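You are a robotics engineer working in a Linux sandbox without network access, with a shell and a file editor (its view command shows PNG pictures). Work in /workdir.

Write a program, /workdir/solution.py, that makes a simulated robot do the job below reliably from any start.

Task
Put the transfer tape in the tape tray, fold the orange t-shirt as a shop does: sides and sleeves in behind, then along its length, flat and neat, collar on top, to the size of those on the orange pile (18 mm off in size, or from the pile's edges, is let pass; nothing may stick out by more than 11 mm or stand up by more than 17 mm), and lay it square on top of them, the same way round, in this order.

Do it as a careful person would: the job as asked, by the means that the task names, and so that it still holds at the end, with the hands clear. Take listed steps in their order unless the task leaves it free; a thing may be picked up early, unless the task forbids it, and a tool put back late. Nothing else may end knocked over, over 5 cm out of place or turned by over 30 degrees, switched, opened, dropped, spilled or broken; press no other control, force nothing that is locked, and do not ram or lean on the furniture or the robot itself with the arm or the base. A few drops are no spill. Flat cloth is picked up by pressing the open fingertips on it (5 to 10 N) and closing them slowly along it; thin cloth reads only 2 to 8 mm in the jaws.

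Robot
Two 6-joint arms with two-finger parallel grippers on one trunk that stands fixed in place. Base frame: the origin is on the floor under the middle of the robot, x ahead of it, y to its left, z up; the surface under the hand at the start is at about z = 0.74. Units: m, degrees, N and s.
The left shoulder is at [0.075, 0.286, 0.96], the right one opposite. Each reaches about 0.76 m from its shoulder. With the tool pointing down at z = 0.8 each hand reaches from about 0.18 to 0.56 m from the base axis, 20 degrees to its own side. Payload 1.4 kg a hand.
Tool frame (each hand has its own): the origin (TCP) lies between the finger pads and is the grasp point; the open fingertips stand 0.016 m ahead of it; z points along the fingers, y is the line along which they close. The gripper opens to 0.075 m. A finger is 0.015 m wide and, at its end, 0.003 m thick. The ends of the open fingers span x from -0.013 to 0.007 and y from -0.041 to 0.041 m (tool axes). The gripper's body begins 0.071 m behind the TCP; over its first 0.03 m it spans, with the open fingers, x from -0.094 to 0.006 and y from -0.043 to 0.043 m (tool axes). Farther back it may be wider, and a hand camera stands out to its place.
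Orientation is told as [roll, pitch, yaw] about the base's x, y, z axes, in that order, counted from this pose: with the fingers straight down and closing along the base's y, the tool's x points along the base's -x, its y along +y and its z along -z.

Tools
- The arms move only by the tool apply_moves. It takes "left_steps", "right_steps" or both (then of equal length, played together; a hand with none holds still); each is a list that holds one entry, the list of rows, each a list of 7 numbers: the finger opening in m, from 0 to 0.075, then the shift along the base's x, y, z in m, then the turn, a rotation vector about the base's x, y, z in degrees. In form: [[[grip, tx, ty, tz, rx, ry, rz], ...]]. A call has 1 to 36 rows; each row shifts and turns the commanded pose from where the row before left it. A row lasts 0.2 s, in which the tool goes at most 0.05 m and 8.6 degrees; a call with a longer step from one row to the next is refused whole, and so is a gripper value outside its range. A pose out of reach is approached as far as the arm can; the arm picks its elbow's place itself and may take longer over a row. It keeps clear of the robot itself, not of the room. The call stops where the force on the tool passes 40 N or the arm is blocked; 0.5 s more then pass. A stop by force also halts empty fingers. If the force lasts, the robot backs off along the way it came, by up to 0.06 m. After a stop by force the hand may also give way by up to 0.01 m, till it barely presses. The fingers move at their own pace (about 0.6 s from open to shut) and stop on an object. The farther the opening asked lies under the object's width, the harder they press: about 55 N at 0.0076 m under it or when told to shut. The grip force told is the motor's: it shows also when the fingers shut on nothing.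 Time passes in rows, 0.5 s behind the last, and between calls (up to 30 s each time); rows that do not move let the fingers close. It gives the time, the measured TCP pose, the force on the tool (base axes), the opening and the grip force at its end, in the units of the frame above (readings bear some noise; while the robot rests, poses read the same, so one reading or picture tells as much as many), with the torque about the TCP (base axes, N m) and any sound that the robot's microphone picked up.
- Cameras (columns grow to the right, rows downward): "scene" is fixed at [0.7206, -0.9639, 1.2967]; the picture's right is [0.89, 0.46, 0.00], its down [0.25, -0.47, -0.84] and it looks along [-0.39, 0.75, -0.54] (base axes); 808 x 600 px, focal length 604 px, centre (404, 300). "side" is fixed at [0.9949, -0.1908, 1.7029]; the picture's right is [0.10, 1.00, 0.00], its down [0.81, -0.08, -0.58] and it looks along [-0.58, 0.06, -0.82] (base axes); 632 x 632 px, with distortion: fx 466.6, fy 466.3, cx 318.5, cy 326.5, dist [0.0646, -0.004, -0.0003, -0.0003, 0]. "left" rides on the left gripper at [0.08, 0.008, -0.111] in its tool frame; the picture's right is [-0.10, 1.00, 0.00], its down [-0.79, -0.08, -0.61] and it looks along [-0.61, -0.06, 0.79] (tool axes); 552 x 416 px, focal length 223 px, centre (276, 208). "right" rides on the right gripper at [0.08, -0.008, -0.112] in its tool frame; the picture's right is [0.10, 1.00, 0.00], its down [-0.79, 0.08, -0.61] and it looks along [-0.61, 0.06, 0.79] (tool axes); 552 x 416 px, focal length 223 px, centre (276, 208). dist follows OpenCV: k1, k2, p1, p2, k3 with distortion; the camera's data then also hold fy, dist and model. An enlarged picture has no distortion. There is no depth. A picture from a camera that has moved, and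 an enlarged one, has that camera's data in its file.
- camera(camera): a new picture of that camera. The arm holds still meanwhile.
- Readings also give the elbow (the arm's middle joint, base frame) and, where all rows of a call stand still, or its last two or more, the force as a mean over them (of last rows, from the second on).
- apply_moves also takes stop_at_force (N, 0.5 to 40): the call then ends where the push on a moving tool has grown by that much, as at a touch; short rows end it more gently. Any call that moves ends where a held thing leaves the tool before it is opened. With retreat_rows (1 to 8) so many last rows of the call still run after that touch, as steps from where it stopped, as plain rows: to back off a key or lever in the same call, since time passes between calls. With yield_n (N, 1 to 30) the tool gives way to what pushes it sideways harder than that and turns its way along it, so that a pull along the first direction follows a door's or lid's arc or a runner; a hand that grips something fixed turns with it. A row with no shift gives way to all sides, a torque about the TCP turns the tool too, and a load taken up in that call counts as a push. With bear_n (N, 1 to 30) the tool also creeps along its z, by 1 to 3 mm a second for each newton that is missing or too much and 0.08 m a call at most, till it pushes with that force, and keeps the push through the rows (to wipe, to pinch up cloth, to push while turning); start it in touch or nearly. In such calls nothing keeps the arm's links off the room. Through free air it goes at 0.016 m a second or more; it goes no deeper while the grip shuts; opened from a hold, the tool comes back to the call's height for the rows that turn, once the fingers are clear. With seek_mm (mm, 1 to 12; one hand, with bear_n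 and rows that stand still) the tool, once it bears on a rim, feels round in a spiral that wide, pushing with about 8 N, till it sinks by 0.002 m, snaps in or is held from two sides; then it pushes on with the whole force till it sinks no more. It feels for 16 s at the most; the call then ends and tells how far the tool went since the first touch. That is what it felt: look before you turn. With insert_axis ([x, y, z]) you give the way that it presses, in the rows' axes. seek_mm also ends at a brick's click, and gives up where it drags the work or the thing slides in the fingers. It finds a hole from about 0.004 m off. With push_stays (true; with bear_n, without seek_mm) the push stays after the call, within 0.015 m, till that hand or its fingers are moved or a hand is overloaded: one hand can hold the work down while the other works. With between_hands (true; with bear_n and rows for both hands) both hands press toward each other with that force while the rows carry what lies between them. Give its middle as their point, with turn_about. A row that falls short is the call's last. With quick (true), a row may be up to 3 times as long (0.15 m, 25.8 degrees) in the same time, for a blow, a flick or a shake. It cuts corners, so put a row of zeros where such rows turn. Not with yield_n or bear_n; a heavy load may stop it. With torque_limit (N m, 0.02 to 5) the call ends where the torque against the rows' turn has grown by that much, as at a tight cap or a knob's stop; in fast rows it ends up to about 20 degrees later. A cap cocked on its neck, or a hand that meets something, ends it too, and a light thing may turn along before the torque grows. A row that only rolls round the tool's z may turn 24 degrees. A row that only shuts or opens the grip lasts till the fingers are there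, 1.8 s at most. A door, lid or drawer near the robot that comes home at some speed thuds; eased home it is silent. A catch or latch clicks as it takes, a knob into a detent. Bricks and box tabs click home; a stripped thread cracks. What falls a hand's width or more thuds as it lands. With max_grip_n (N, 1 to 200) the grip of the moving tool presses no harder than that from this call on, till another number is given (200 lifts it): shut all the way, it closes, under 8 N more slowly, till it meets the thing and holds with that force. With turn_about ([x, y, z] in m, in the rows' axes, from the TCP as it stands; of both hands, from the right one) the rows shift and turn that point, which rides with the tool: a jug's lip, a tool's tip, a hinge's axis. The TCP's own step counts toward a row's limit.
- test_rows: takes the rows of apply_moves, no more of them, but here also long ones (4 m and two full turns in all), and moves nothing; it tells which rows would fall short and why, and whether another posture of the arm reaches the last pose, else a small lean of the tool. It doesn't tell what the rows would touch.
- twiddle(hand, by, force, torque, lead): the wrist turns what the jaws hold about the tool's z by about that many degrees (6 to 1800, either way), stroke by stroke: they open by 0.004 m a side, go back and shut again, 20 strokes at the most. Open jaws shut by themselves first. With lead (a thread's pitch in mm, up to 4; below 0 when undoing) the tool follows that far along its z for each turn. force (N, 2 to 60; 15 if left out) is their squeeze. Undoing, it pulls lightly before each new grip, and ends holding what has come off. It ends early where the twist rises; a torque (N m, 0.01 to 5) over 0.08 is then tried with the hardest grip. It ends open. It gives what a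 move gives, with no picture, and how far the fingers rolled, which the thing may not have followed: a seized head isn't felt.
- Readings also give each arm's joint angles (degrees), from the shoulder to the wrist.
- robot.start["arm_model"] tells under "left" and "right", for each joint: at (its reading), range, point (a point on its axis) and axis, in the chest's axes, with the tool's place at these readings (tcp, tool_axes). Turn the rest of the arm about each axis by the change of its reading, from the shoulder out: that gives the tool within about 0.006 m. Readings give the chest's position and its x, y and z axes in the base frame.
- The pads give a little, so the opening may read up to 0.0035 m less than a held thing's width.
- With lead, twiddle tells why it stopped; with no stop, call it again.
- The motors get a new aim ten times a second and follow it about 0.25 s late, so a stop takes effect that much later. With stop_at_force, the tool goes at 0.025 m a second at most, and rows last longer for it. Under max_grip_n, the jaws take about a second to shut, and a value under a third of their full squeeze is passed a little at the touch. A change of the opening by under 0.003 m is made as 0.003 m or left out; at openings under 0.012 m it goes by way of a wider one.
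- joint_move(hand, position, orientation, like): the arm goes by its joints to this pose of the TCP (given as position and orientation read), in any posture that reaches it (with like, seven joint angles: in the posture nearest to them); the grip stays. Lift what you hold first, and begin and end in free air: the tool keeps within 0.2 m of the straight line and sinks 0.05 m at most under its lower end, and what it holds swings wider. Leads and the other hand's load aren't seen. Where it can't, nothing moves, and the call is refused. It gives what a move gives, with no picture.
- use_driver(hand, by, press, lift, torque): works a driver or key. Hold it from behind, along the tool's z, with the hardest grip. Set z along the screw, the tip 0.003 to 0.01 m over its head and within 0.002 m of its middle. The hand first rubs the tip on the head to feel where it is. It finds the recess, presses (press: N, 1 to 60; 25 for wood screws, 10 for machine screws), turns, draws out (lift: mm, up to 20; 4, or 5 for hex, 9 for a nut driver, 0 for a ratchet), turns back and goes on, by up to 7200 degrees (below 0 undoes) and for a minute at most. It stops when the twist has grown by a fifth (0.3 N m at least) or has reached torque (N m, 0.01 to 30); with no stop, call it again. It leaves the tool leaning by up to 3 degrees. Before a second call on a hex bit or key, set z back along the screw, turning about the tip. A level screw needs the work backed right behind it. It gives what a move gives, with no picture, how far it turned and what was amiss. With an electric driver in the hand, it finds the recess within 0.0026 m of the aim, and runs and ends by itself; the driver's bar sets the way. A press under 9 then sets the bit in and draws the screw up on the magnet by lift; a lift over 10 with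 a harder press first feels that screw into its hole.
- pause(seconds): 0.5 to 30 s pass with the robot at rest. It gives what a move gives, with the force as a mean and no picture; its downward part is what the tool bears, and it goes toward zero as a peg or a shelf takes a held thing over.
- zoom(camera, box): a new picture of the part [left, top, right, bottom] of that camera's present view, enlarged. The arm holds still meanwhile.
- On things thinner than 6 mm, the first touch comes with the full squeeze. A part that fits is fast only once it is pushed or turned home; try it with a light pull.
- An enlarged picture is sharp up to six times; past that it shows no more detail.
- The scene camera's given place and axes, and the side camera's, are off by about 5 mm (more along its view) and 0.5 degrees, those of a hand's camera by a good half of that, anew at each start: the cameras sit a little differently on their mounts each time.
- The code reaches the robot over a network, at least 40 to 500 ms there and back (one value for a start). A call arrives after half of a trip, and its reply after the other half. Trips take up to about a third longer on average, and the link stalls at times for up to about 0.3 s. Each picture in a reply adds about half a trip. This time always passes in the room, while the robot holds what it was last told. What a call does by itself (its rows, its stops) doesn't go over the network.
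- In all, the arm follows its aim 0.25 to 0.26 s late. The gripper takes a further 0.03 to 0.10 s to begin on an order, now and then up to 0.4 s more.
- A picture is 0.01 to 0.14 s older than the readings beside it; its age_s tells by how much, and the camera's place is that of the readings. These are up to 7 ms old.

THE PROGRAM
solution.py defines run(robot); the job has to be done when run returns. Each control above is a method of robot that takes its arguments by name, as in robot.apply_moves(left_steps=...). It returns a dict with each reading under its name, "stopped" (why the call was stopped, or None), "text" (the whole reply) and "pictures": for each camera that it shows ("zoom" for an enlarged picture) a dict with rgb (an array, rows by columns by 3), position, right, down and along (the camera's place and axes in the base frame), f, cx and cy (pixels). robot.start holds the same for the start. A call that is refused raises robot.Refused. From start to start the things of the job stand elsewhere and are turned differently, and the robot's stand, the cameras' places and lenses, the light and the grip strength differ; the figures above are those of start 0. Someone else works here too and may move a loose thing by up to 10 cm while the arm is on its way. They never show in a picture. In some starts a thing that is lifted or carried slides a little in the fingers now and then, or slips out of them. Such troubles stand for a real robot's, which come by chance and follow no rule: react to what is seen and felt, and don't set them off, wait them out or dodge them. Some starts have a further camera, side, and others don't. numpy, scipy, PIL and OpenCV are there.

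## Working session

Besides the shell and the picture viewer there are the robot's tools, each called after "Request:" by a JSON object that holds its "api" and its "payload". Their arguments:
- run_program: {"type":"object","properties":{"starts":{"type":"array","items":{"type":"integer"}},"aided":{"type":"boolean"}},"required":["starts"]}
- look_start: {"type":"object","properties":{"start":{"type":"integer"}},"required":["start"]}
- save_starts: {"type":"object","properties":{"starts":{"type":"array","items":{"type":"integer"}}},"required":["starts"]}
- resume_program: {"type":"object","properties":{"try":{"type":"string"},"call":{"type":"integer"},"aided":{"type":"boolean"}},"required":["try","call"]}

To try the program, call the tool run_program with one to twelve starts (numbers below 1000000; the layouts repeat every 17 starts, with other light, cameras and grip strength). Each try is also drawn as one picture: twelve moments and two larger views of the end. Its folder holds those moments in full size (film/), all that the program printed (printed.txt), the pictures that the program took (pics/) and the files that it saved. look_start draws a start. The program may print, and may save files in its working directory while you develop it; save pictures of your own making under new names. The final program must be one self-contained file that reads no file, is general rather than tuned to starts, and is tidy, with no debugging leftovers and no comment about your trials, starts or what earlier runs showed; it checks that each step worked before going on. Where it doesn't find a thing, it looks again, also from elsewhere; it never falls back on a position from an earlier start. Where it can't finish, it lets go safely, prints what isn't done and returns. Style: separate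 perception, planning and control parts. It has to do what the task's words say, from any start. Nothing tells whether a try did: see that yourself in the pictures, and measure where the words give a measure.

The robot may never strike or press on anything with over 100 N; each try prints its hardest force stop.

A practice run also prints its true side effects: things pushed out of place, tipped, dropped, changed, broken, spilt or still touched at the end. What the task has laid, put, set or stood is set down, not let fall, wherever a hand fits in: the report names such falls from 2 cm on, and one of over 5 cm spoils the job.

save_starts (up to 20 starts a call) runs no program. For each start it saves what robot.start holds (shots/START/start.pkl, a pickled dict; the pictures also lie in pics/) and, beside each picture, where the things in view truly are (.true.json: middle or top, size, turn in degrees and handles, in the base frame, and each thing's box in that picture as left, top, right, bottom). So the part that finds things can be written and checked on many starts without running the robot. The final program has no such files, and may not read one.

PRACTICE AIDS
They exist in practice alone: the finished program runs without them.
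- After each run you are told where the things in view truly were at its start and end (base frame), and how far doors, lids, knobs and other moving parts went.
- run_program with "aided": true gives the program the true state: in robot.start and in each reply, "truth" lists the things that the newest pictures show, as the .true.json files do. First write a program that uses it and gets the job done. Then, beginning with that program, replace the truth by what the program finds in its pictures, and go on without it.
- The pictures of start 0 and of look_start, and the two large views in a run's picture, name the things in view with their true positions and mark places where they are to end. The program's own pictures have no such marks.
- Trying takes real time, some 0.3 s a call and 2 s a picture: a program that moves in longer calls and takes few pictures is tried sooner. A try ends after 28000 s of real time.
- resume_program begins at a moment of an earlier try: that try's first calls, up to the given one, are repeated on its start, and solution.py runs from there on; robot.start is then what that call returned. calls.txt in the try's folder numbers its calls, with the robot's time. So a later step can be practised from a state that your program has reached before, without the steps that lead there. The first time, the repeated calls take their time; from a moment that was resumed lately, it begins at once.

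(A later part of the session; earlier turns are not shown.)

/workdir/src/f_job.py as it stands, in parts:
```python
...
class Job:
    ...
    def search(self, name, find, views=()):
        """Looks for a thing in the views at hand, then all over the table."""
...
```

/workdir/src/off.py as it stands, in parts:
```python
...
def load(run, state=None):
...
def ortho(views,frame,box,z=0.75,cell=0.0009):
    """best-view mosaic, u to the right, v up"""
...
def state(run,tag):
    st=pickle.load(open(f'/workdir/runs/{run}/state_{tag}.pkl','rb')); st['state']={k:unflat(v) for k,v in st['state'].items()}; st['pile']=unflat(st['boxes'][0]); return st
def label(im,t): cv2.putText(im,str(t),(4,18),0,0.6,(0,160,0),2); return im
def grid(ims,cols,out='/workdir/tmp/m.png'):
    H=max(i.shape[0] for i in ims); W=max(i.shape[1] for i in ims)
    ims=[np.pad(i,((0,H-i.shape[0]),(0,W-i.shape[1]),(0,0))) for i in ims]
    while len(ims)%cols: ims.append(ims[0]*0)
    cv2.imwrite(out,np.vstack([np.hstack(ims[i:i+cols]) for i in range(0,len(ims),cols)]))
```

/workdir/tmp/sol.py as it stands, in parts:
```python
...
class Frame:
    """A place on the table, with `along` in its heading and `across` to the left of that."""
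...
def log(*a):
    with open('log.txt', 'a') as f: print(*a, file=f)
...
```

```bash
cd /workdir; ls runs | tail -30; ls runs/027_start302; cat runs/027_start302/log.txt | cut -c1-260; cat dev/mont.py; nproc; free -g
```

```text
022_start107
022_start108
022_start110
022_start111
022_start112
022_start113
022_start114
022_start115
022_start116
023_start112
024_start201
024_start204
024_start207
024_start210
024_start212
024_start216
025_start201
026_start216
027_start300
027_start301
027_start302
027_start303
027_start304
027_start305
027_start306
027_start307
027_start308
027_start309
027_start310
027_start311
calls.txt
film
film.png
log.txt
pics
printed.txt
seen.pkl
solution.py
state_bring_to_pile.pkl
state_fold_first_side.pkl
state_fold_in_half.pkl
state_fold_second_side.pkl
state_put_tape_away.pkl
state_survey.pkl
state_turn_across.pkl
state_turn_strip.pkl
z01_laid_scene.jpg
z02_packet_scene.jpg
z03_drag_scene.jpg
shirt [ 0.2061 -0.0544  0.742 ] 3.1196656753626364 [0.5 0.9 0.4 1.3 1.  1.  0.7 0.7 0.8 0.5 0.7 0.3 0.4 0.7 0.7 1.  0.7 0.8] [[-0.2, -3.1, 1.5, 6.2, -0.7, -2.2, 0.0, 1.8, -1.9, 3.9, 0.6, 7.4, -0.1, -0.6, -1.5, -0.1, 0.0, -0.3, 23.4, 1.1, -9.2], [-0.0, -2.7, 2.
pile (array([ 0.4006, -0.5223,  0.742 ]), 2.904031732419867, (np.float64(0.2307324456457513), np.float64(0.20721170457407492), np.float64(0.7760000000000001)))
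== CHECKPOINT survey call 45 t=48 rt=54
tape [ 0.5883 -0.3142  0.74  ] tray [0.55  0.354 0.742]
   grip right [ 0.5905 -0.3143  0.7468] [ 0.2755 -0.0075 -0.9613] seen [ 0.5923 -0.3088  0.74  ]
   taken [ 0.594  -0.3068  0.7447] 0.049
   down [0.4221 0.0026 0.7495] 0.049
tape [0.4248 0.0054 0.74  ] tray [0.554 0.346 0.742]
   grip left [0.4257 0.0047 0.7464] [ 0.1083 -0.0875 -0.9903] seen [ 0.4252 -0.003   0.74  ]
   taken [ 0.4245 -0.0045  0.7434] 0.0503
   down [0.5543 0.3457 0.7481] 0.0502
tape [0.5473 0.3464 0.74  ] tray [0.554 0.35  0.742]
== CHECKPOINT put_tape_away call 99 t=113 rt=169
   spin (np.float64(0.019156938306619242), array([ 8., 12.,  0.,  6.,  9.,  0.])) [ 0.4   -0.02   0.742]
   over [0.2 0.3 9.3] [ 1.   0.3 10.1]
   bear [ 1.2 -0.1 -1.2] [ 2.4  0.7 -1.2]
   slid [10.2 -4.6 -0.2] [-1.3 -4.1  4. ]
   seen [ 0.4202 -0.2532  0.742 ] 93.00000000000001 0.8523067
spun [ 0.4063 -0.0248  0.742 ] 92.42142869015834
== CHECKPOINT turn_across call 115 t=137 rt=333
   plan (np.float64(0.09497232139393796), array([ 9., 47.,  3.,  9., 47.,  3.]))
   over [ 0.3  0.1 10.7] [-1.9 -0.9  6.2]
   bear [ 1.8 -1.3 -1.8] [2.2 0.4 2.1]
   shut [ 2.7  0.3 -1.8] [3.1 0.5 1.8] [0.0029, 0.0038]
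   lift [0.1 0.9 6.8] [-1.4 -0.7  6.2] [0.0029, 0.0038]
   carried [-0.1 -2.4 -5.9] [-0.8  6.5 -6.3] [0.0029, 0.0036]
   carried [ 6.2 -1.8 11.2] [ 5.8 -2.1  9.2] [0.0027, 0.0034]
== CHECKPOINT fold_first_side call 126 t=165 rt=597
   seen [ 0.2958 -0.2575  0.742 ] 90.0 0.9079547
flipped [ 0.3009 -0.2539  0.742 ] 90.20777391819797 near Line(point=array([0.25  , 0.1075]), normal=array([-0.017 ,  0.9999])) hem [ 0.4804 -0.1827] sleeve [ 0.1017 -0.2857]
   TRUTH  {'corners': [[101, -271, 2], [482, -179, 12], [477, 105, 2], [12, 83, 15]], 'own_corners': [[478, 38, 10], [482, -177, 2], [101, -271, 2], [94, -51, 7]], 'neck': [[5, -10, 2]]} 0.769
   plan (np.float64(0.040558595341022574), array([0., 0., 0., 9., 0., 0.]))
   over [1.1 1.1 9.6] [-1.5 -0.4  5.9]
   bear [ 2.7  0.4 -1.8] [ 0.2 -0.1  3.5]
   shut [ 3.4  0.4 -1.7] [1.9 0.7 3.5] [0.0027, 0.0021]
   lift [-1.8  0.9  4.1] [-1.  -1.6  9.4] [0.0027, 0.0021]
   carried [ 4.6 -0.7  5.4] [4.8 4.8 1.7] [0.0027, 0.0017]
== CHECKPOINT fold_second_side call 146 t=201 rt=856
   seen [ 0.325  -0.2529  0.742 ] 94.18435022398472 0.89314264
strip [ 0.3248 -0.251   0.742 ] 94.04648928567627 width 0.2137 taper -2.3
   TRUTH  {'corners': [[12, -98, 10], [481, -92, 2], [475, 105, 2], [18, 92, 14]], 'own_corners': [[475, 37, 9], [471, -34, 17], [89, 5, 26], [93, -46, 5]], 'neck': [[5, -1, 2]]} 0.773
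   strip slide 1.7999999999999985 (np.float64(0.010224315456219824), array([8., 9., 0., 0., 0., 0.])) [ 0.2901 -0.1854  0.742 ] 48.0
   over [ 0.6 -0.1 10.5] [-0.9 -0.3  9. ]
   bear [ 1.4 -0.6 -0.7] [-0.1  0.4  4.7]
   slid [-0.3 -0.8 -1.2] [12.8  1.   3.7]
== CHECKPOINT turn_strip call 161 t=220 rt=950
{'u': 0.018, 'end': -0.03}
   seen [ 0.3051 -0.1895  0.742 ] 51.0 0.876361
strip [ 0.3089 -0.1933  0.742 ] 52.52275106271199 width 0.2137 taper -4.4
   TRUTH  {'corners': [[471, -83, 2], [471, 96, 2], [21, 96, 17], [10, -95, 9]], 'own_corners': [[468, 28, 12], [461, -40, 24], [85, 7, 19], [93, -44, 5]], 'neck': [[6, 1, 2]]} 0.775
   plan (np.float64(0.07668485617055507), array([29.,  7.,  7.,  2.,  6.,  0.]))
   over [0.1 0.4 9.2] [ 0.9 -1.7  9.7]
   bear [ 0.5 -1.8  2.9] [1.2 0.2 1.4]
   shut [ 2.1 -1.9  2.7] [1.5 2.  1.6] [0.0015, 0.0029]
   lift [0.6 3.  6.3] [-3.3  1.2  6.3] [0.0015, 0.0029]
   plan (np.float64(0.05910918096569892), array([29.,  8.,  5.,  2.,  6.,  0.]))
   over [ 0.5 -0.2  9.8] [-0.2 -1.1 10.8]
   bear [ 0.6 -0.5  2.9] [ 1.  -1.   1.5]
   shut [ 3.3 -1.8  3. ] [2.  2.5 1.4] [0.0036, 0.0055]
   lift [2.  2.6 7. ] [-1.4  0.8  8.3] [0.0034, 0.0034]
   NOTE 186 ['left hand out of reach, approached as far as the arm can: row 11 (row 11: the arm would meet the other arm; short by 0.013 m and 2.0 degrees)']
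   carried [ 6.6  8.3 -8.8] [-1.9 -1.1 -1.1] [0.0034, 0.0034]
   hem Line(point=array([0.1871, 0.    ]), normal=array([0.9999, 0.0171])) Line(point=array([0.1346, 0.0909]), normal=array([-0.0151,  0.9999])) Line(point=array([ 0.1346, -0.1191]), normal=array([ 0.117 , -0.9931])) [[ 0.1856  0.0917]
 [ 0.189  -0.1126]]
   TRUTH  {'corners': [[193, -117, 2], [185, 93, 2], [-75, 106, 253], [-115, -58, 269]], 'own_corners': [[187, 25, 13], [184, -59, 15], [-30, -59, 165], [-68, -31, 185]], 'neck': [[-102, 1, 271]]} 1.031
   lay (np.float64(0.028236414663485032), array([23.,  9.,  1., 19., 19.,  1.]))
   carried [ 0.9 -4.5  5.3] [-0.4 -1.5  7.1] [0.0034, 0.0034]
== CHECKPOINT fold_in_half call 197 t=279 rt=1290
packet [ 0.3748 -0.1277  0.742 ] 54.15941386355351 (np.float64(0.25708268329931316), np.float64(0.2495105612797911), np.float64(0.766))
   TRUTH  {'corners': [[117, -97, 24], [95, 107, 2], [-125, 99, 30], [-102, -122, 12]], 'own_corners': [[99, 37, 8], [100, -44, 12], [29, -59, 9], [-13, 46, 9]], 'neck': [[110, 8, 10]]} 0.776
   packet slide (np.float64(0.0022004189265678598), array([0., 3., 0.])) [ 0.5272 -0.1554  0.742 ] 47.90403173241987
   over [-0.1 -2.   9.2]
   bear [ 0.4 -0.4  5.5]
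   slid [-10.4  -0.3   6.6]
== CHECKPOINT bring_to_pile call 216 t=306 rt=1357
packet [ 0.5042 -0.1552  0.742 ] 54.19501041934262 (np.float64(0.2550785183171803), np.float64(0.24953232731689837), np.float64(0.758))
   TRUTH  {'corners': [[118, -98, 26], [97, 106, 2], [-122, 97, 29], [-100, -123, 11]], 'own_corners': [[103, 35, 8], [102, -46, 11], [32, -62, 9], [-9, 44, 8]], 'neck': [[115, 5, 10]]} 0.776
   plan (np.float64(0.009280464676741929), array([ 6., 14.,  0.]))
   over [ 1.4 -0.5 11.3]
   bear [1.9 0.  7.3]
   shut [4.9 2.8 7. ] [0.0017]
   lift [ 3.5  3.  14.6] [0.0017]
   carried [-6.2  3.  -9.3] [0.0017]
   carried [ 4.4 -5.4  4.9] [0.0013]
Traceback (most recent call last):
  File "solution.py", line 1338, in run
    try: main(robot)
         ~~~~^^^^^^^
  File "solution.py", line 1350, in main
    job.lay_on_pile(); checkpoint(job,'lay_on_pile')
    ~~~~~~~~~~~~~~~^^
  File "solution.py", line 1257, in lay_on_pile
    self.carry(step_of(paths, slice(9, None)), 0.09)
    ~~~~~~~~~~^^^^^^^^^^^^^^^^^^^^^^^^^^^^^^^^^^^^^^
  File "solution.py", line 1132, in carry
    raise Trouble('the cloth slipped from the fingers')
<run_path>.Trouble: the cloth slipped from the fingers

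import sys, cv2, numpy as np, os
def mont(files,out,cols=3,w=600):
    ims=[]
    for f in files:
        im=cv2.imread(f) if isinstance(f,str) else f
        h=int(w*0.75); s=min(w/im.shape[1],h/im.shape[0])
        im=cv2.resize(im,None,fx=s,fy=s,interpolation=cv2.INTER_AREA if s<1 else cv2.INTER_CUBIC)
        c=np.zeros((h,w,3),np.uint8); c[:min(h,im.shape[0]),:min(w,im.shape[1])]=im[:h,:w]
        if isinstance(f,str): cv2.putText(c,os.path.basename(f)[:-4],(4,16),0,0.55,(0,255,0),2)
        ims.append(c)
    while len(ims)%cols: ims.append(ims[0]*0)
    cv2.imwrite(out,np.vstack([np.hstack(ims[i:i+cols]) for i in range(0,len(ims),cols)]))
if __name__=='__main__':
    mont(sys.argv[3:],'/workdir/tmp/m.png',int(sys.argv[1]),int(sys.argv[2]))
2
               total        used        free      shared  buff/cache   available
Mem:               3           0           3           0           0           3
Swap:              0           0           0
```

View /workdir/start0/pics/000_side.png

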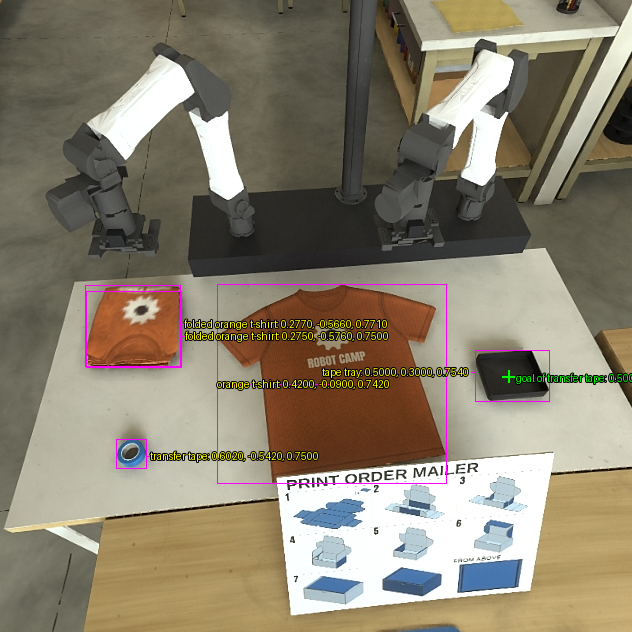

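```bash
cd /workdir/runs; ls 027_start30{0,9}/*.jpg; python3 ../dev/mont.py 3 560 027_start302/z0*.jpg 027_start300/z0*.jpg 027_start309/z0[12]*.jpg; tail -25 027_start300/log.txt | cut -c1-250
```

```text
027_start300/z01_laid_scene.jpg
027_start300/z02_packet_scene.jpg
027_start300/z03_drag_scene.jpg
027_start300/z04_done_scene.jpg
027_start309/z01_laid_scene.jpg
027_start309/z02_packet_scene.jpg
027_start309/z03_drag_scene.jpg
027_start309/z04_done_scene.jpg
   NOTE 212 ['stopped in row 10 (right hand): the arm was blocked; the commanded pose is now the measured one']
   STOPPED 212 stopped in row 10 (right hand): the arm was blocked; the commanded pose is now the measured one
packet [ 0.3549 -0.1006  0.742 ] 45.64626404607051 (np.float64(0.25677753504291945), np.float64(0.20655775292882378), np.float64(0.774))
   TRUTH  {'corners': [[113, -82, 29], [94, 105, 9], [-120, 65, 30], [-80, -112, 14]], 'own_corners': [[106, 50, 17], [85, -47, 10], [41, -16, 13], [35, -50, 15]], 'neck': [[50, -26, 34]]} 0.785
   packet slide (np.float64(0.0), array([0., 0., 0.])) [ 0.4368 -0.0157  0.742 ] 45.44138325895733
   over [-0.1  0.2  9.4]
   bear [0.1 0.2 8. ]
   slid [-7.5 -6.5  5.5]
== CHECKPOINT bring_to_pile call 228 t=361 rt=1476
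packet [ 0.4331 -0.0211  0.742 ] 47.80745345407607 (np.float64(0.25155757870689377), np.float64(0.20364951050939276), np.float64(0.77))
   TRUTH  {'corners': [[105, -86, 34], [95, 102, 9], [-120, 68, 30], [-88, -108, 13]], 'own_corners': [[105, 48, 17], [81, -52, 10], [39, -19, 13], [31, -52, 15]], 'neck': [[48, -24, 33]]} 0.789
   plan (np.float64(0.025095571850358017), array([9., 5., 0.]))
   over [-0.2  1.2  9.1]
   bear [0.5 1.9 2.5]
   shut [ 1.6  3.  -3. ] [0.0]
   lift [-4.9  0.9  4.3] [0.0]
   plan (np.float64(0.03355966853484452), array([11.,  3.,  0.]))
   over [-0.   1.  10.5]
   bear [1.1 2.8 3.4]
   shut [3.7 5.8 1.3] [0.0016]
   lift [-1.7  3.8  7.3] [0.0016]
   carried [ 0.3 -0.4  1.3] [0.0016]
   carried [ 3.4 -2.9  3.1] [0.0016]
== CHECKPOINT lay_on_pile call 257 t=406 rt=1638
   TRUTH in true pile frame {'corners': [[137, 45, 43], [-88, 67, 61], [-99, -102, 39], [118, -138, 57]], 'own_corners': [[132, -11, 43], [76, -101, 52], [45, -56, 54], [27, -88, 62]], 'neck': [[127, -71, 53]]} 0.818
```

View /workdir/tmp/m.png

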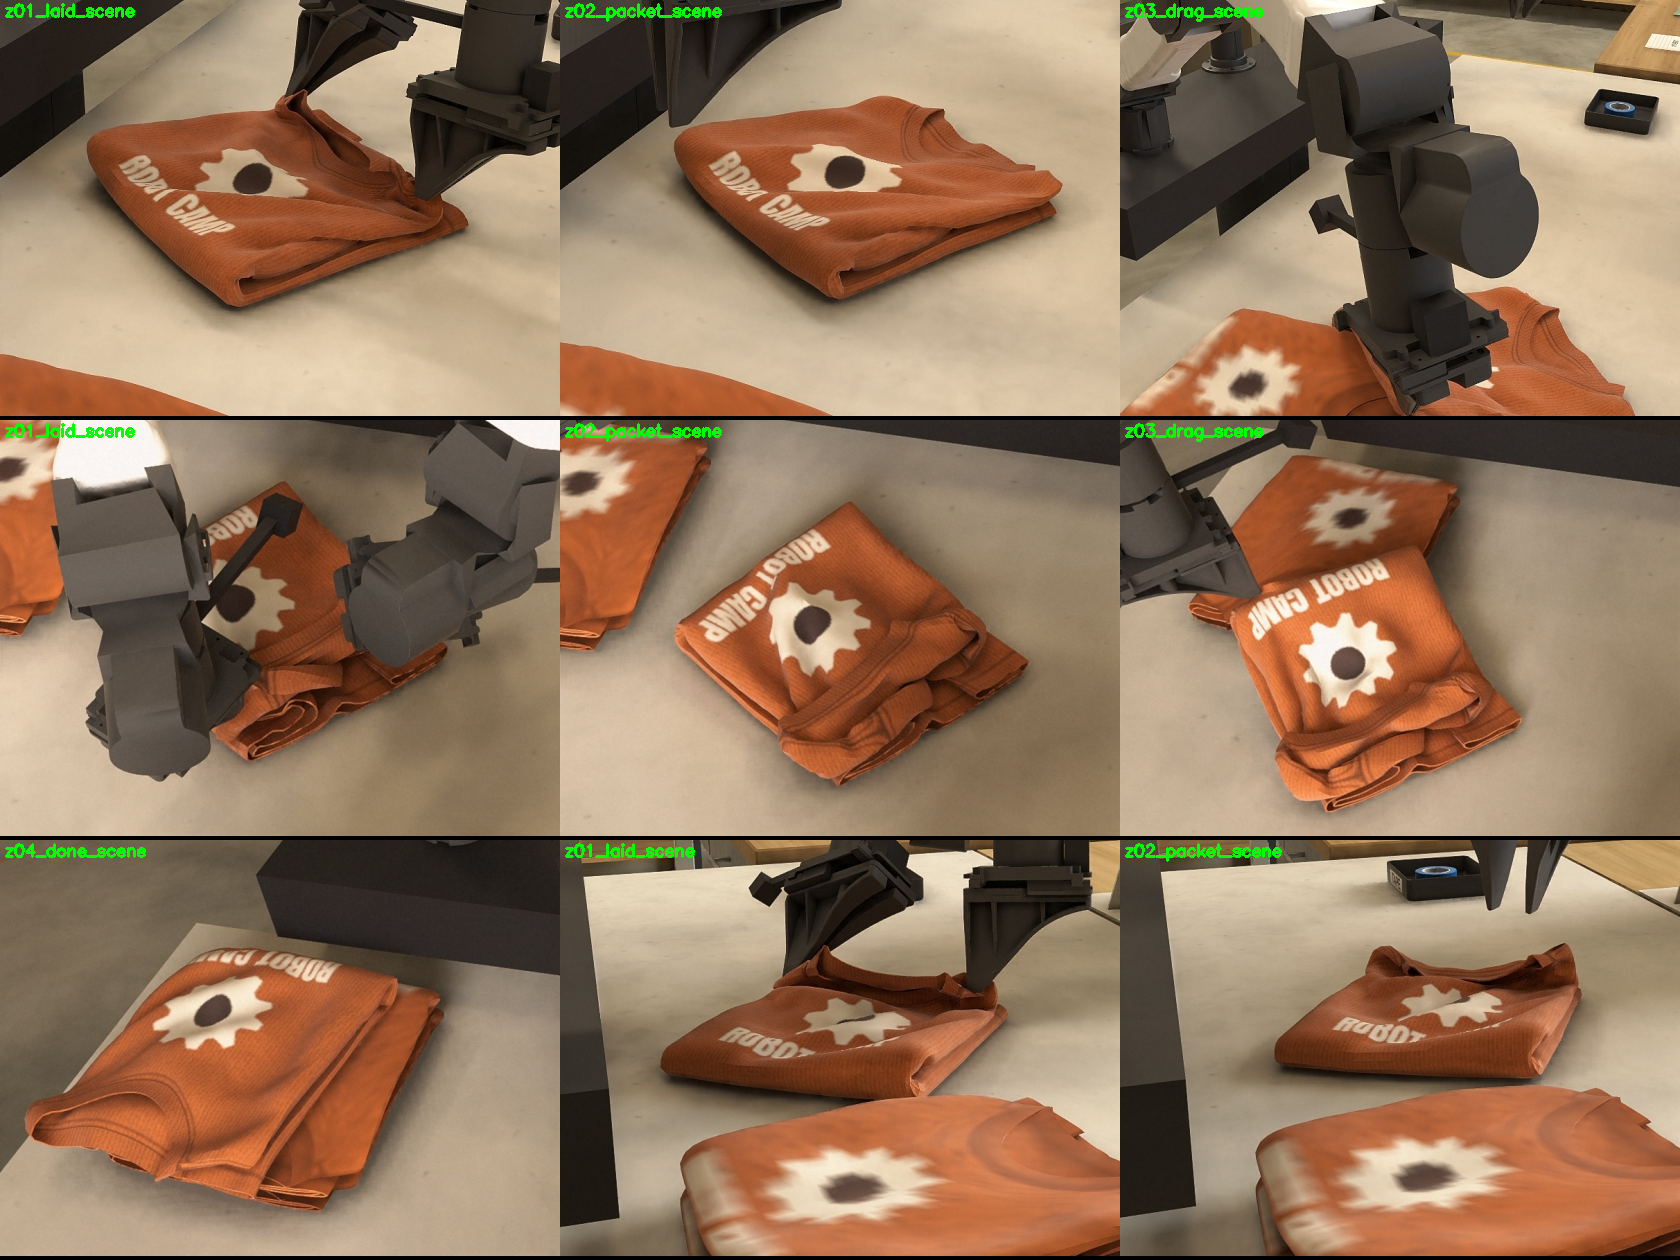

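```bash
cd /workdir/runs; for r in 027_start309 027_start310; do echo == $r; sed -n '/^flipped/,/CHECKPOINT fold_second/p' $r/log.txt | cut -c1-200; done; grep -h '^strip' 024_start*/log.txt | cut -c1-150; echo; for r in 027_start*; do echo $r $(grep -h '^flipped' $r/log.txt | cut -c1-190); done
```

```text
== 027_start309
flipped [ 0.2984 -0.2062  0.742 ] 89.85630636926265 near Line(point=array([0.25  , 0.1086]), normal=array([-0.0327,  0.9995])) hem [ 0.4819 -0.1838] sleeve [ 0.1002 -0.2876]
   TRUTH  {'corners': [[98, -273, 2], [482, -182, 2], [480, 105, 13], [9, 87, 11]], 'own_corners': [[481, 37, 12], [482, -182, 2], [98, -273, 2], [98, -55, 8]], 'neck': [[0, -6, 2]]} 0.765
   plan (np.float64(0.06318317603276613), array([ 0.,  0.,  0., 18.,  1.,  2.]))
   over [0.2 0.5 8.5] [-1.2  1.1  7.3]
   bear [1.1 0.7 1. ] [1.2 0.8 2.4]
   shut [0.8 1.3 1. ] [1.7 1.8 2. ] [0.0028, 0.0]
   lift [-3.8  1.3  4.2] [-3.3  0.5  4.7] [0.0028, 0.0]
   plan (np.float64(0.05665882065308825), array([ 0.,  0.,  0., 16.,  1.,  1.]))
   over [-0.1 -0.   9.1] [-2.5 -0.1  5.6]
   bear [ 1.  -0.4  0.7] [1.  0.3 1.6]
   shut [2.9 0.8 1.2] [0.6 1.5 1.6] [0.0028, 0.0028]
   lift [-2.3  2.3  4.5] [-0.5  0.4  7.8] [0.0028, 0.0028]
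   carried [ 1.2 -1.6  5.1] [3.1 1.8 4.4] [0.0028, 0.0028]
== CHECKPOINT fold_second_side call 161 t=223 rt=868
== 027_start310
flipped [ 0.3003 -0.2592  0.742 ] 89.80495109613906 near Line(point=array([0.25  , 0.1075]), normal=array([-0.0227,  0.9997])) hem [ 0.4808 -0.1834] sleeve [ 0.0996 -0.2879]
   TRUTH  {'corners': [[96, -276, 2], [483, -183, 2], [478, 108, 9], [12, 87, 9]], 'own_corners': [[484, 47, 11], [483, -183, 2], [96, -276, 2], [99, -54, 9]], 'neck': [[3, -6, 2]]} 0.761
   plan (np.float64(0.04207393591093567), array([0., 0., 0., 9., 0., 0.]))
   over [-1.3  0.3  9.4] [-4.  -2.4  6.5]
   bear [ 0.2 -1.2 -1.1] [-1.7 -1.3  3. ]
   shut [ 0.7  0.6 -1.1] [ 1.6 -0.1  2.6] [0.0033, 0.0013]
   lift [-3.   1.7  5.1] [ 1.1 -0.7 12.9] [0.0033, 0.0]
   NOTE 139 ["right hand out of reach, approached as far as the arm can: row 2 (row 2: the arm can't take that pose from this posture; short by 0.023 m and 0.0 degrees)"]
   plan (np.float64(0.027951144793092464), array([0., 0., 0., 6., 0., 0.]))
   over [-0.1  1.   8.9] [-8.4 -2.3  3.6]
   bear [ 1.  -0.1 -1.1] [-4.8 -1.   2. ]
   shut [ 2.   0.3 -0.8] [-1.5 -1.   1.8] [0.0026, 0.0019]
   lift [-1.1  2.3  5. ] [-8.3 -2.8  4.2] [0.0025, 0.0019]
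   carried [ 2.4 -5.6  4.2] [8.  8.5 6.7] [0.0025, 0.0019]
== CHECKPOINT fold_second_side call 153 t=220 rt=846
strip [ 0.3237 -0.1015  0.742 ] 91.84527749692263 Line(point=array([0.25  , 0.0983]), normal=array([0.0243, 0.9997])) Line(point=array([ 0.25  , -0.09
strip [ 0.3132 -0.3302  0.742 ] 90.79305405099247 Line(point=array([0.25  , 0.0998]), normal=array([0.0029, 1.    ])) Line(point=array([ 0.25  , -0.09
strip [ 0.3178 -0.287   0.742 ] 90.31235673646766 Line(point=array([0.25  , 0.1027]), normal=array([-0.0015,  1.    ])) Line(point=array([ 0.25, -0.09
strip [ 0.3211 -0.1943  0.742 ] 90.52508169437041 Line(point=array([0.25  , 0.1019]), normal=array([0.0017, 1.    ])) Line(point=array([ 0.25  , -0.10
strip [ 0.3243 -0.2519  0.742 ] 91.52096852304439 Line(point=array([0.25 , 0.102]), normal=array([0.0133, 0.9999])) Line(point=array([ 0.25  , -0.0999

027_start300 flipped [ 0.2831 -0.2196 0.742 ] 86.82281857569342 near Line(point=array([0.25 , 0.1124]), normal=array([-0.048 , 0.9988])) hem [ 0.4832 -0.1844] sleeve [ 0.1066 -0.2758]
027_start301 flipped [ 0.2999 -0.2535 0.742 ] 87.59110440241284 near Line(point=array([0.25 , 0.1129]), normal=array([-0.0488, 0.9988])) hem [ 0.4806 -0.1838] sleeve [ 0.1028 -0.2868]
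027_start302 flipped [ 0.3009 -0.2539 0.742 ] 90.20777391819797 near Line(point=array([0.25 , 0.1075]), normal=array([-0.017 , 0.9999])) hem [ 0.4804 -0.1827] sleeve [ 0.1017 -0.2857]
027_start303 flipped [ 0.3026 -0.1057 0.742 ] 90.3937431246492 near Line(point=array([0.25 , 0.1063]), normal=array([-0.0221, 0.9998])) hem [ 0.4829 -0.1832] sleeve [ 0.1019 -0.2848]
027_start304 flipped [ 0.297 -0.251 0.742] 89.62431838479122 near Line(point=array([0.25 , 0.1094]), normal=array([-0.0186, 0.9998])) hem [ 0.4809 -0.1837] sleeve [ 0.1015 -0.2869]
027_start305
027_start306 flipped [ 0.2973 -0.3324 0.742 ] 89.40122564864896 near Line(point=array([0.25 , 0.1092]), normal=array([0.0053, 1. ])) hem [ 0.4801 -0.1835] sleeve [ 0.1029 -0.2887]
027_start307 flipped [ 0.3104 -0.2813 0.742 ] 91.26217804096555 near Line(point=array([0.25 , 0.1104]), normal=array([-0.0033, 1. ])) hem [ 0.4819 -0.1837] sleeve [ 0.0997 -0.2891]
027_start308 flipped [ 0.2935 -0.307 0.742 ] 89.03660062138596 near Line(point=array([0.25 , 0.1086]), normal=array([0.0022, 1. ])) hem [ 0.4799 -0.1841] sleeve [ 0.1039 -0.2894]
027_start309 flipped [ 0.2984 -0.2062 0.742 ] 89.85630636926265 near Line(point=array([0.25 , 0.1086]), normal=array([-0.0327, 0.9995])) hem [ 0.4819 -0.1838] sleeve [ 0.1002 -0.2876]
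027_start310 flipped [ 0.3003 -0.2592 0.742 ] 89.80495109613906 near Line(point=array([0.25 , 0.1075]), normal=array([-0.0227, 0.9997])) hem [ 0.4808 -0.1834] sleeve [ 0.0996 -0.2879]
027_start311 flipped [ 0.2996 -0.2241 0.742 ] 89.49240730178317 near Line(point=array([0.25 , 0.106]), normal=array([-0.0151, 0.9999])) hem [ 0.4813 -0.1836] sleeve [ 0.105 -0.2842]
```

```bash
cd /workdir/runs; for r in 027_start*; do echo == $r; sed -n '/CHECKPOINT turn_strip/,/CHECKPOINT fold_in_half/p' $r/log.txt | grep -E "^\{|^strip|shut|lift|carried|NOTE|hem L|Trouble:" | cut -c1-170; done; cat ../tmp/t5.py
```

```text
== 027_start300
{}
strip [ 0.2911 -0.1435  0.742 ] 46.07773263482483 width 0.1849 taper 0.7
   shut [ 5.  -4.1  6. ] [2.4 2.6 0.1] [0.0, 0.0022]
   lift [1.9 3.4 8.7] [-1.6  0.6  6. ] [0.0, 0.0022]
   shut [ 6.5 -4.8  6. ] [2.3 5.2 0.1] [0.0, 0.005]
   lift [2.2 3.2 9. ] [-2.2  3.7  7.6] [0.0, 0.0032]
   shut [ 5.7 -3.2  6.9] [3.1 4.  0.6] [0.0025, 0.0033]
   lift [ 4.5  1.2 10.1] [0.4 3.5 7.1] [0.0025, 0.0033]
   carried [-3.4 -0.6  2.8] [-0.2 -3.5  0.8] [0.0025, 0.0033]
   hem Line(point=array([0.1791, 0.    ]), normal=array([ 0.9991, -0.0427])) Line(point=array([0.1266, 0.0775]), normal=array([-0.0405,  0.9992])) Line(point=array([ 0.12
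   NOTE 202 ['right hand out of reach, approached as far as the arm can: row 14 (row 14: joint 4 at its end (1 is at the shoulder); short by 0.012 m and 1.0 degrees)']
   carried [-3.9 -8.8 21.9] [-9.7 -9.9 39.8] [0.0024, 0.0033]
   carried [ 0.3 -1.9  1. ] [-10.7  -3.6  -7.6] [0.0024, 0.0033]
   NOTE 210 ['right hand out of reach, approached as far as the arm can: row 2 (row 2: joint 4 at its end (1 is at the shoulder); short by 0.019 m and 0.0 degrees)']
== 027_start301
{'lean': 50, 'low': 0.02}
strip [ 0.3095 -0.1942  0.742 ] 52.017208459519566 width 0.2206 taper -2.9
   shut [ 3.6 -1.7  6. ] [2.2 3.  1.1] [0.0031, 0.004]
   lift [1.9 1.6 8.7] [-2.9  1.6  7.4] [0.0031, 0.004]
   carried [-1.   2.  -1.9] [ 0.2 -4.6 -0.7] [0.0031, 0.004]
<run_path>.Trouble: an edge of the cloth is not where it should be
== 027_start302
{'u': 0.018, 'end': -0.03}
strip [ 0.3089 -0.1933  0.742 ] 52.52275106271199 width 0.2137 taper -4.4
   shut [ 2.1 -1.9  2.7] [1.5 2.  1.6] [0.0015, 0.0029]
   lift [0.6 3.  6.3] [-3.3  1.2  6.3] [0.0015, 0.0029]
   shut [ 3.3 -1.8  3. ] [2.  2.5 1.4] [0.0036, 0.0055]
   lift [2.  2.6 7. ] [-1.4  0.8  8.3] [0.0034, 0.0034]
   NOTE 186 ['left hand out of reach, approached as far as the arm can: row 11 (row 11: the arm would meet the other arm; short by 0.013 m and 2.0 degrees)']
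   carried [ 6.6  8.3 -8.8] [-1.9 -1.1 -1.1] [0.0034, 0.0034]
   hem Line(point=array([0.1871, 0.    ]), normal=array([0.9999, 0.0171])) Line(point=array([0.1346, 0.0909]), normal=array([-0.0151,  0.9999])) Line(point=array([ 0.1346
   carried [ 0.9 -4.5  5.3] [-0.4 -1.5  7.1] [0.0034, 0.0034]
== 027_start303
{'u': 0.018, 'end': -0.03, 'lean': 50, 'low': 0.012}
strip [ 0.2988 -0.0658  0.742 ] 50.43626100795146 width 0.2112 taper -3.1
   shut [ 6.4 -1.6  6.1] [3.3 4.8 0.7] [0.0031, 0.0027]
   lift [ 4.2  2.9 12.1] [-1.2  2.   6.8] [0.0031, 0.0024]
   carried [-1.8 -2.5  2.7] [-0.3 -0.7  0.3] [0.0031, 0.0024]
<run_path>.Trouble: an edge of the cloth is not where it should be
== 027_start304
{'lean': 20, 'low': 0.012}
strip [ 0.3052 -0.1903  0.742 ] 51.1268724888364 width 0.2133 taper -2.5
   shut [ 2.5 -2.8  7.1] [0.3 1.7 1.1] [0.0032, 0.0034]
   lift [ 1.6 -1.4  9.6] [-3.4  0.8  6.7] [0.0032, 0.0034]
   carried [-1.7  0.5 -0.6] [-0.8 -1.1  2. ] [0.003, 0.0034]
<run_path>.Trouble: an edge of the cloth is not where it should be
== 027_start305
== 027_start306
{}
   NOTE 187 ["left hand out of reach, approached as far as the arm can: row 10 (row 10: the arm can't take that pose from this posture; short by 0.003 m and 4.0 degrees)"
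strip [ 0.3036 -0.2037  0.742 ] 43.56371758973776 width 0.2096 taper 1.2
   shut [ 1.7 -3.5  4.6] [1.6 2.  2. ] [0.0031, 0.0034]
   lift [-1.3  1.1  5.8] [-1.7  1.8  8.1] [0.0031, 0.0034]
   carried [0.1 1.  0.5] [ 1.5 -2.5  0.4] [0.0031, 0.0034]
<run_path>.Trouble: an edge of the cloth is not where it should be
== 027_start307
{'lean': 50, 'low': 0.02}
strip [ 0.3049 -0.1888  0.742 ] 51.99345460954527 width 0.2122 taper -5.4
   shut [ 3.4 -3.   4.3] [0.7 1.7 1.5] [0.0036, 0.0036]
   lift [ 2.3 -0.1  7.4] [-3.5  1.   7.7] [0.0036, 0.0034]
   carried [0.5 1.9 1.5] [-0.4 -0.8  1.3] [0.0034, 0.0034]
<run_path>.Trouble: an edge of the cloth is not where it should be
== 027_start308
{'u': 0.018, 'end': -0.03}
   NOTE 171 ["left hand out of reach, approached as far as the arm can: row 8 (row 8: the arm can't take that pose from this posture; short by 0.005 m and 8.0 degrees)"]
strip [ 0.3061 -0.2173  0.742 ] 48.069632465081355 width 0.2079 taper -2.1
   shut [ 4.  -0.7  3.4] [ 0.4  2.2 -0.1] [0.0, 0.002]
   lift [3.2 3.2 6.1] [-4.3  3.1  7.4] [0.0, 0.002]
   shut [ 5.7 -2.1  4.2] [-0.5  2.6  0.2] [0.002, 0.006]
   lift [4.8 0.8 7.4] [-6.3  1.7  7.5] [0.002, 0.0028]
   carried [1.3 0.5 0. ] [ 2.1  0.9 -0.5] [0.002, 0.0028]
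<run_path>.Trouble: an edge of the cloth is not where it should be
== 027_start309
{'u': 0.018, 'end': -0.03, 'lean': 50, 'low': 0.012}
strip [ 0.2967 -0.1326  0.742 ] 49.37215639629551 width 0.2014 taper 0.0
   shut [ 4.6 -1.2  5.6] [1.7 2.  0.8] [0.0, 0.002]
   lift [1.8 3.3 8.8] [-2.4  1.2  6.9] [0.0, 0.002]
   shut [ 4.2 -2.8  6. ] [1.8 2.9 0.6] [0.0, 0.0036]
   lift [0.8 1.9 8.7] [-0.7  2.4  7.9] [0.0, 0.0036]
   shut [ 4.6 -1.8  6.3] [0.5 3.6 1. ] [0.0022, 0.0042]
   lift [2.3 2.3 9.7] [-3.2  2.2  7.3] [0.0022, 0.0042]
   carried [-0.2  0.5  2.2] [-1.8 -0.6 -1.4] [0.0022, 0.0042]
   hem Line(point=array([0.1716, 0.    ]), normal=array([ 0.9999, -0.0105])) Line(point=array([0.1191, 0.0889]), normal=array([-0.0167,  0.9999])) Line(point=array([ 0.11
   carried [ 0.6 -3.5  1.2] [-0.4  0.6  7.7] [0.0022, 0.004]
== 027_start310
== 027_start311
{'u': 0.022, 'end': -0.045, 'stroke': 0.07, 'low': 0.014}
strip [ 0.3005 -0.1326  0.742 ] 50.55843145254565 width 0.2155 taper 3.7
   shut [ 5.1 -0.3  4.5] [2.  1.5 0.1] [0.0007, 0.0024]
   lift [2.3 3.3 7.3] [-2.5 -0.4  8.1] [0.0003, 0.0024]
   shut [ 4.3 -2.6  4.9] [ 4.7  4.7 -0.3] [0.0018, 0.0021]
   lift [0.8 1.7 8.1] [-1.   3.   8.2] [0.0018, 0.0021]
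   carried [-0.5  1.8  2.2] [0.3 0.2 1. ] [0.0018, 0.0021]
<run_path>.Trouble: an edge of the cloth is not where it should be
import sys; sys.path.insert(0,'/workdir/tmp')
from t4 import *
for k in range(17):
    if k==8: continue
    P,sh,tape=layout(k); t0=time.time()
    paths,e=P.spin(sh); fr=Frame(Frame(e.at(.23),92).at(-.23),92)
    paths,laid=P.flip(fr,0.106)
    paths,strip=P.strip_slide(laid,0.212); a=P.last; c0=P.cost
    P.collar_lift(strip,0.027,0.094); b=P.last
    hem=Frame(strip.at(0.21),strip.heading)
    P.collar_lay(hem,0.094); c=P.last
    pk=Box(Frame(hem.at(-0.122),hem.heading),0.244,0.212,0.77)
    paths,f=P.packet_slide(pk); d=P.last
    P.drag(f,f.at(-0.11,-0.09),P.pile.frame.at(-0.11,-0.09)); g=P.last
    print(k,strip.origin[:2],strip.heading,'%.1f'%c0,*['%.1f %s'%(x[0],x[1].astype(int)) for x in (a,b,c,d,g)],f.origin[:2],'%.1fs'%(time.time()-t0))
```

```bash
cd /workdir/src; cat > ../tmp/v1.py <<'E'
import sys; sys.path.insert(0,'/workdir/src')
from off import *
ims=[]
for k in (300,301,302,303,304,306,307,308,309,311):
    run='027_start%d'%k
    arms,views=load(run); c=state(run,'turn_strip')['calls']
    L=open(f'/workdir/runs/{run}/log.txt').read().split('CHECKPOINT turn_strip')[1]
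    m=re.search(r'strip \[(.*?)\] (\S+) width (\S+)',L); fr=Frame(np.array(m.group(1).split(),float),float(m.group(2))); w=float(m.group(3))
    vs=[v for v in views if c<v.call<c+10]
    box=(-0.04,0.26,-0.14,0.14); cell=0.0008
    im=ortho(vs,fr,box,0.748,cell)
    u={0:.027,1:.027,2:.018,3:.018,4:.027,5:.022}[k%6]
    for s in (1,-1):
        for du in (-.015,.015):
            p=np.array([u+du,s*(w/2-0.012)]); q=lambda p:(int((p[0]-box[0])/cell),int((box[3]-p[1])/cell))
            cv2.line(im,q(p+[0,.0075]),q(p-[0,.0075]),(255,0,0),2)
    ims.append(label(im,k))
grid(ims,5)
E
python3 ../tmp/v1.py
```

```text
(no output)
```

View /workdir/tmp/m.png

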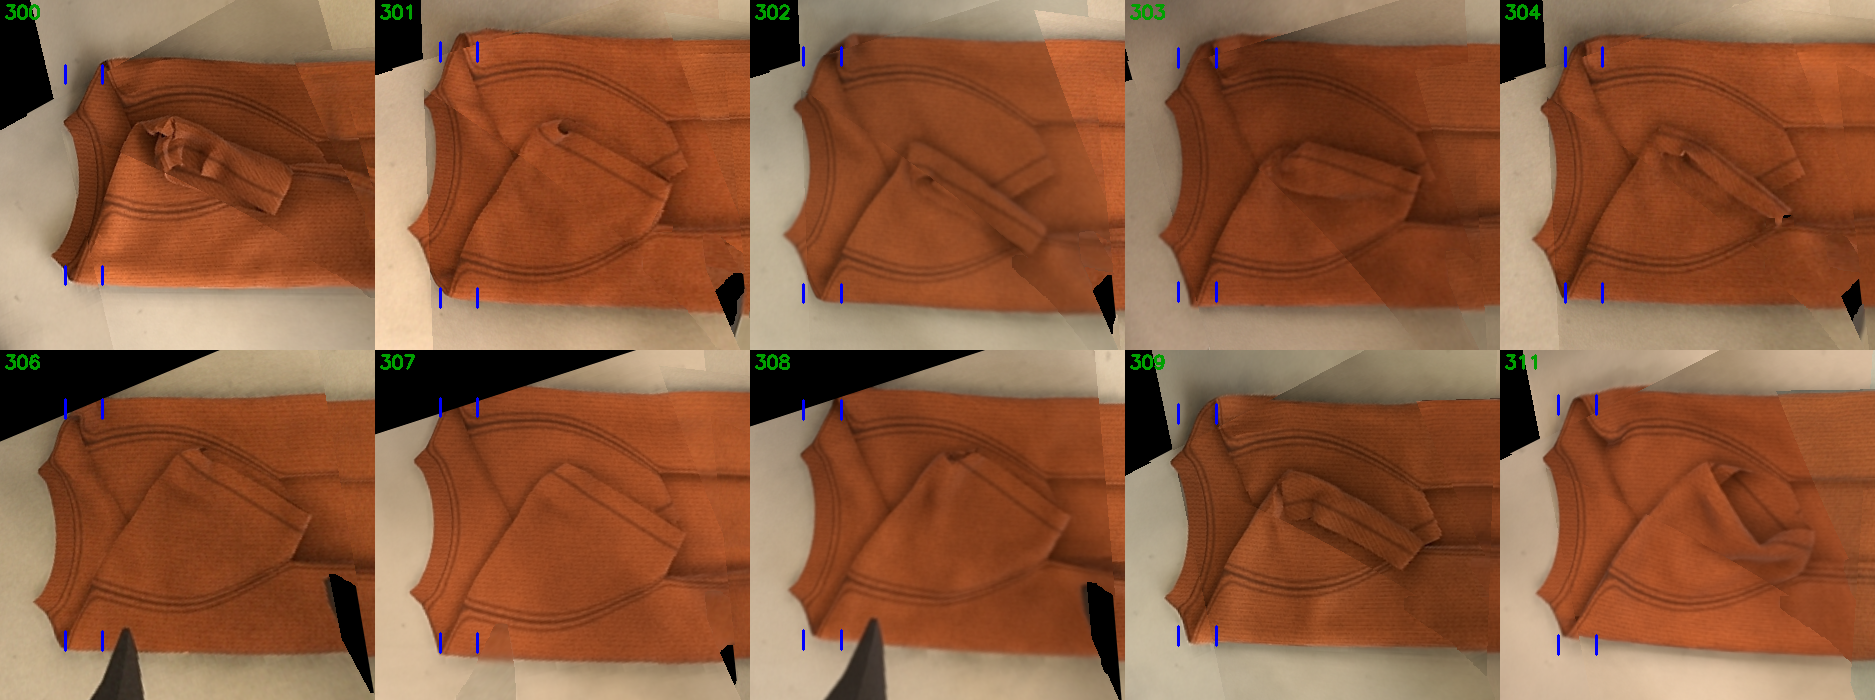

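```bash
cd /workdir/src; sed -n '/def fold_second_side/,/def see_strip/p' ../runs/024_start201/solution.py; tail -22 ../runs/024_start201/solution.py; cat > ../tmp/v2.py <<'E'
import sys; sys.path.insert(0,'/workdir/src')
from off import *
ims=[]
for k in (201,204,207,210,212,216):
    run='024_start%d'%k
    try:
        arms,views=load(run,'fold_second_side'); st=state(run,'fold_second_side'); c=st['calls']
    except Exception as e: print(k,e); continue
    vs=[v for v in views if c<v.call<c+10]
    ims.append(label(ortho(vs,st['state']['shirt'],(-0.04,0.51,-0.14,0.14),0.748,0.0009),k))
grid(ims,3)
E
python3 ../tmp/v2.py
```

```text
    def fold_second_side(self):
        """Folds the other side in, by the corner of the hem and the tip of the sleeve."""
        half = self.width / 2
        frame, outline = self.see_cloth(folded_outline(left=half), self.shirt, {'left': (0.36, -0.04), 'right': (0.12, -0.08)})
        near = fit_side(outline, frame, (0.45, half), (0.05, half))
        fold = Frame(frame.at(*near.point), frame.heading + heading_of(near.normal) - 90)
        side, hem, cuff, top = (fit_side(outline, frame, start * MIRROR, end * MIRROR) for start, end in (
            (ARMPIT + [0.14, 0], HEM), (HEM, HEM * [1, 0]), (SLEEVE_TIP, CUFF_END), (SHOULDER_OUT, SLEEVE_TOP)))
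        hem_corner, sleeve_tip = crossing(side, hem), crossing(cuff, top)
        log('flipped', frame.origin, frame.heading, 'near', near, 'hem', hem_corner, 'sleeve', sleeve_tip)  # DEV
        truth(frame)  # DEV

        def plan(deeper):
            return self.planner.fold_over(fold, {'left': frame.at(*hem_corner + [-0.016 - deeper, 0.014 + deeper]),
                                                 'right': frame.at(*sleeve_tip + [0.004, 0.026 + 1.5 * deeper])}, self.width)

        paths = self.take(plan, 0.025)
        self.carry(step_of(paths, slice(1, None)), 0.12)
        self.hands.release(HANDS)
        self.shirt = Frame(fold.at(-near.point[0], -half), fold.heading)

    def see_strip(self):
                     errors={h: a.errors for h, a in job.hands.arms.items()}, boxes=[flat(job.planner.pile), flat(job.planner.tray)], state={k: flat(v) for k, v in vars(job).items() if k not in ('hands', 'planner')}), open('state_%s.pkl' % tag, 'wb'))
def begin(robot, resume=None):
    global TAP
    st = pickle.load(open(resume, 'rb')) if resume else None
    TAP = Tap(robot, st['calls'] if st else 0)
    if st: TAP.start.update({**st['reply'], **st['start']})
    job = Job(TAP)
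    if st:
        job.hands.opening = st['opening']
        for h in HANDS: job.hands.arms[h].errors = st['errors'][h]
        job.planner.pile, job.planner.tray = map(unflat, st['boxes'])
        for k, v in st['state'].items(): setattr(job, k, unflat(v))
    return job
def run(robot):
    import traceback
    try: main(robot)
    except Exception: log(traceback.format_exc())
    finally: pickle.dump(SEEN, open('seen.pkl', 'wb'))
def main(robot):
    job = begin(robot)
    for step in ('survey', 'put_tape_away', 'turn_across', 'fold_first_side', 'fold_second_side', 'see_strip'):
        getattr(job, step)(); checkpoint(job, step)
207 [Errno 2] No such file or directory: '/workdir/runs/024_start207/state_fold_second_side.pkl'
```

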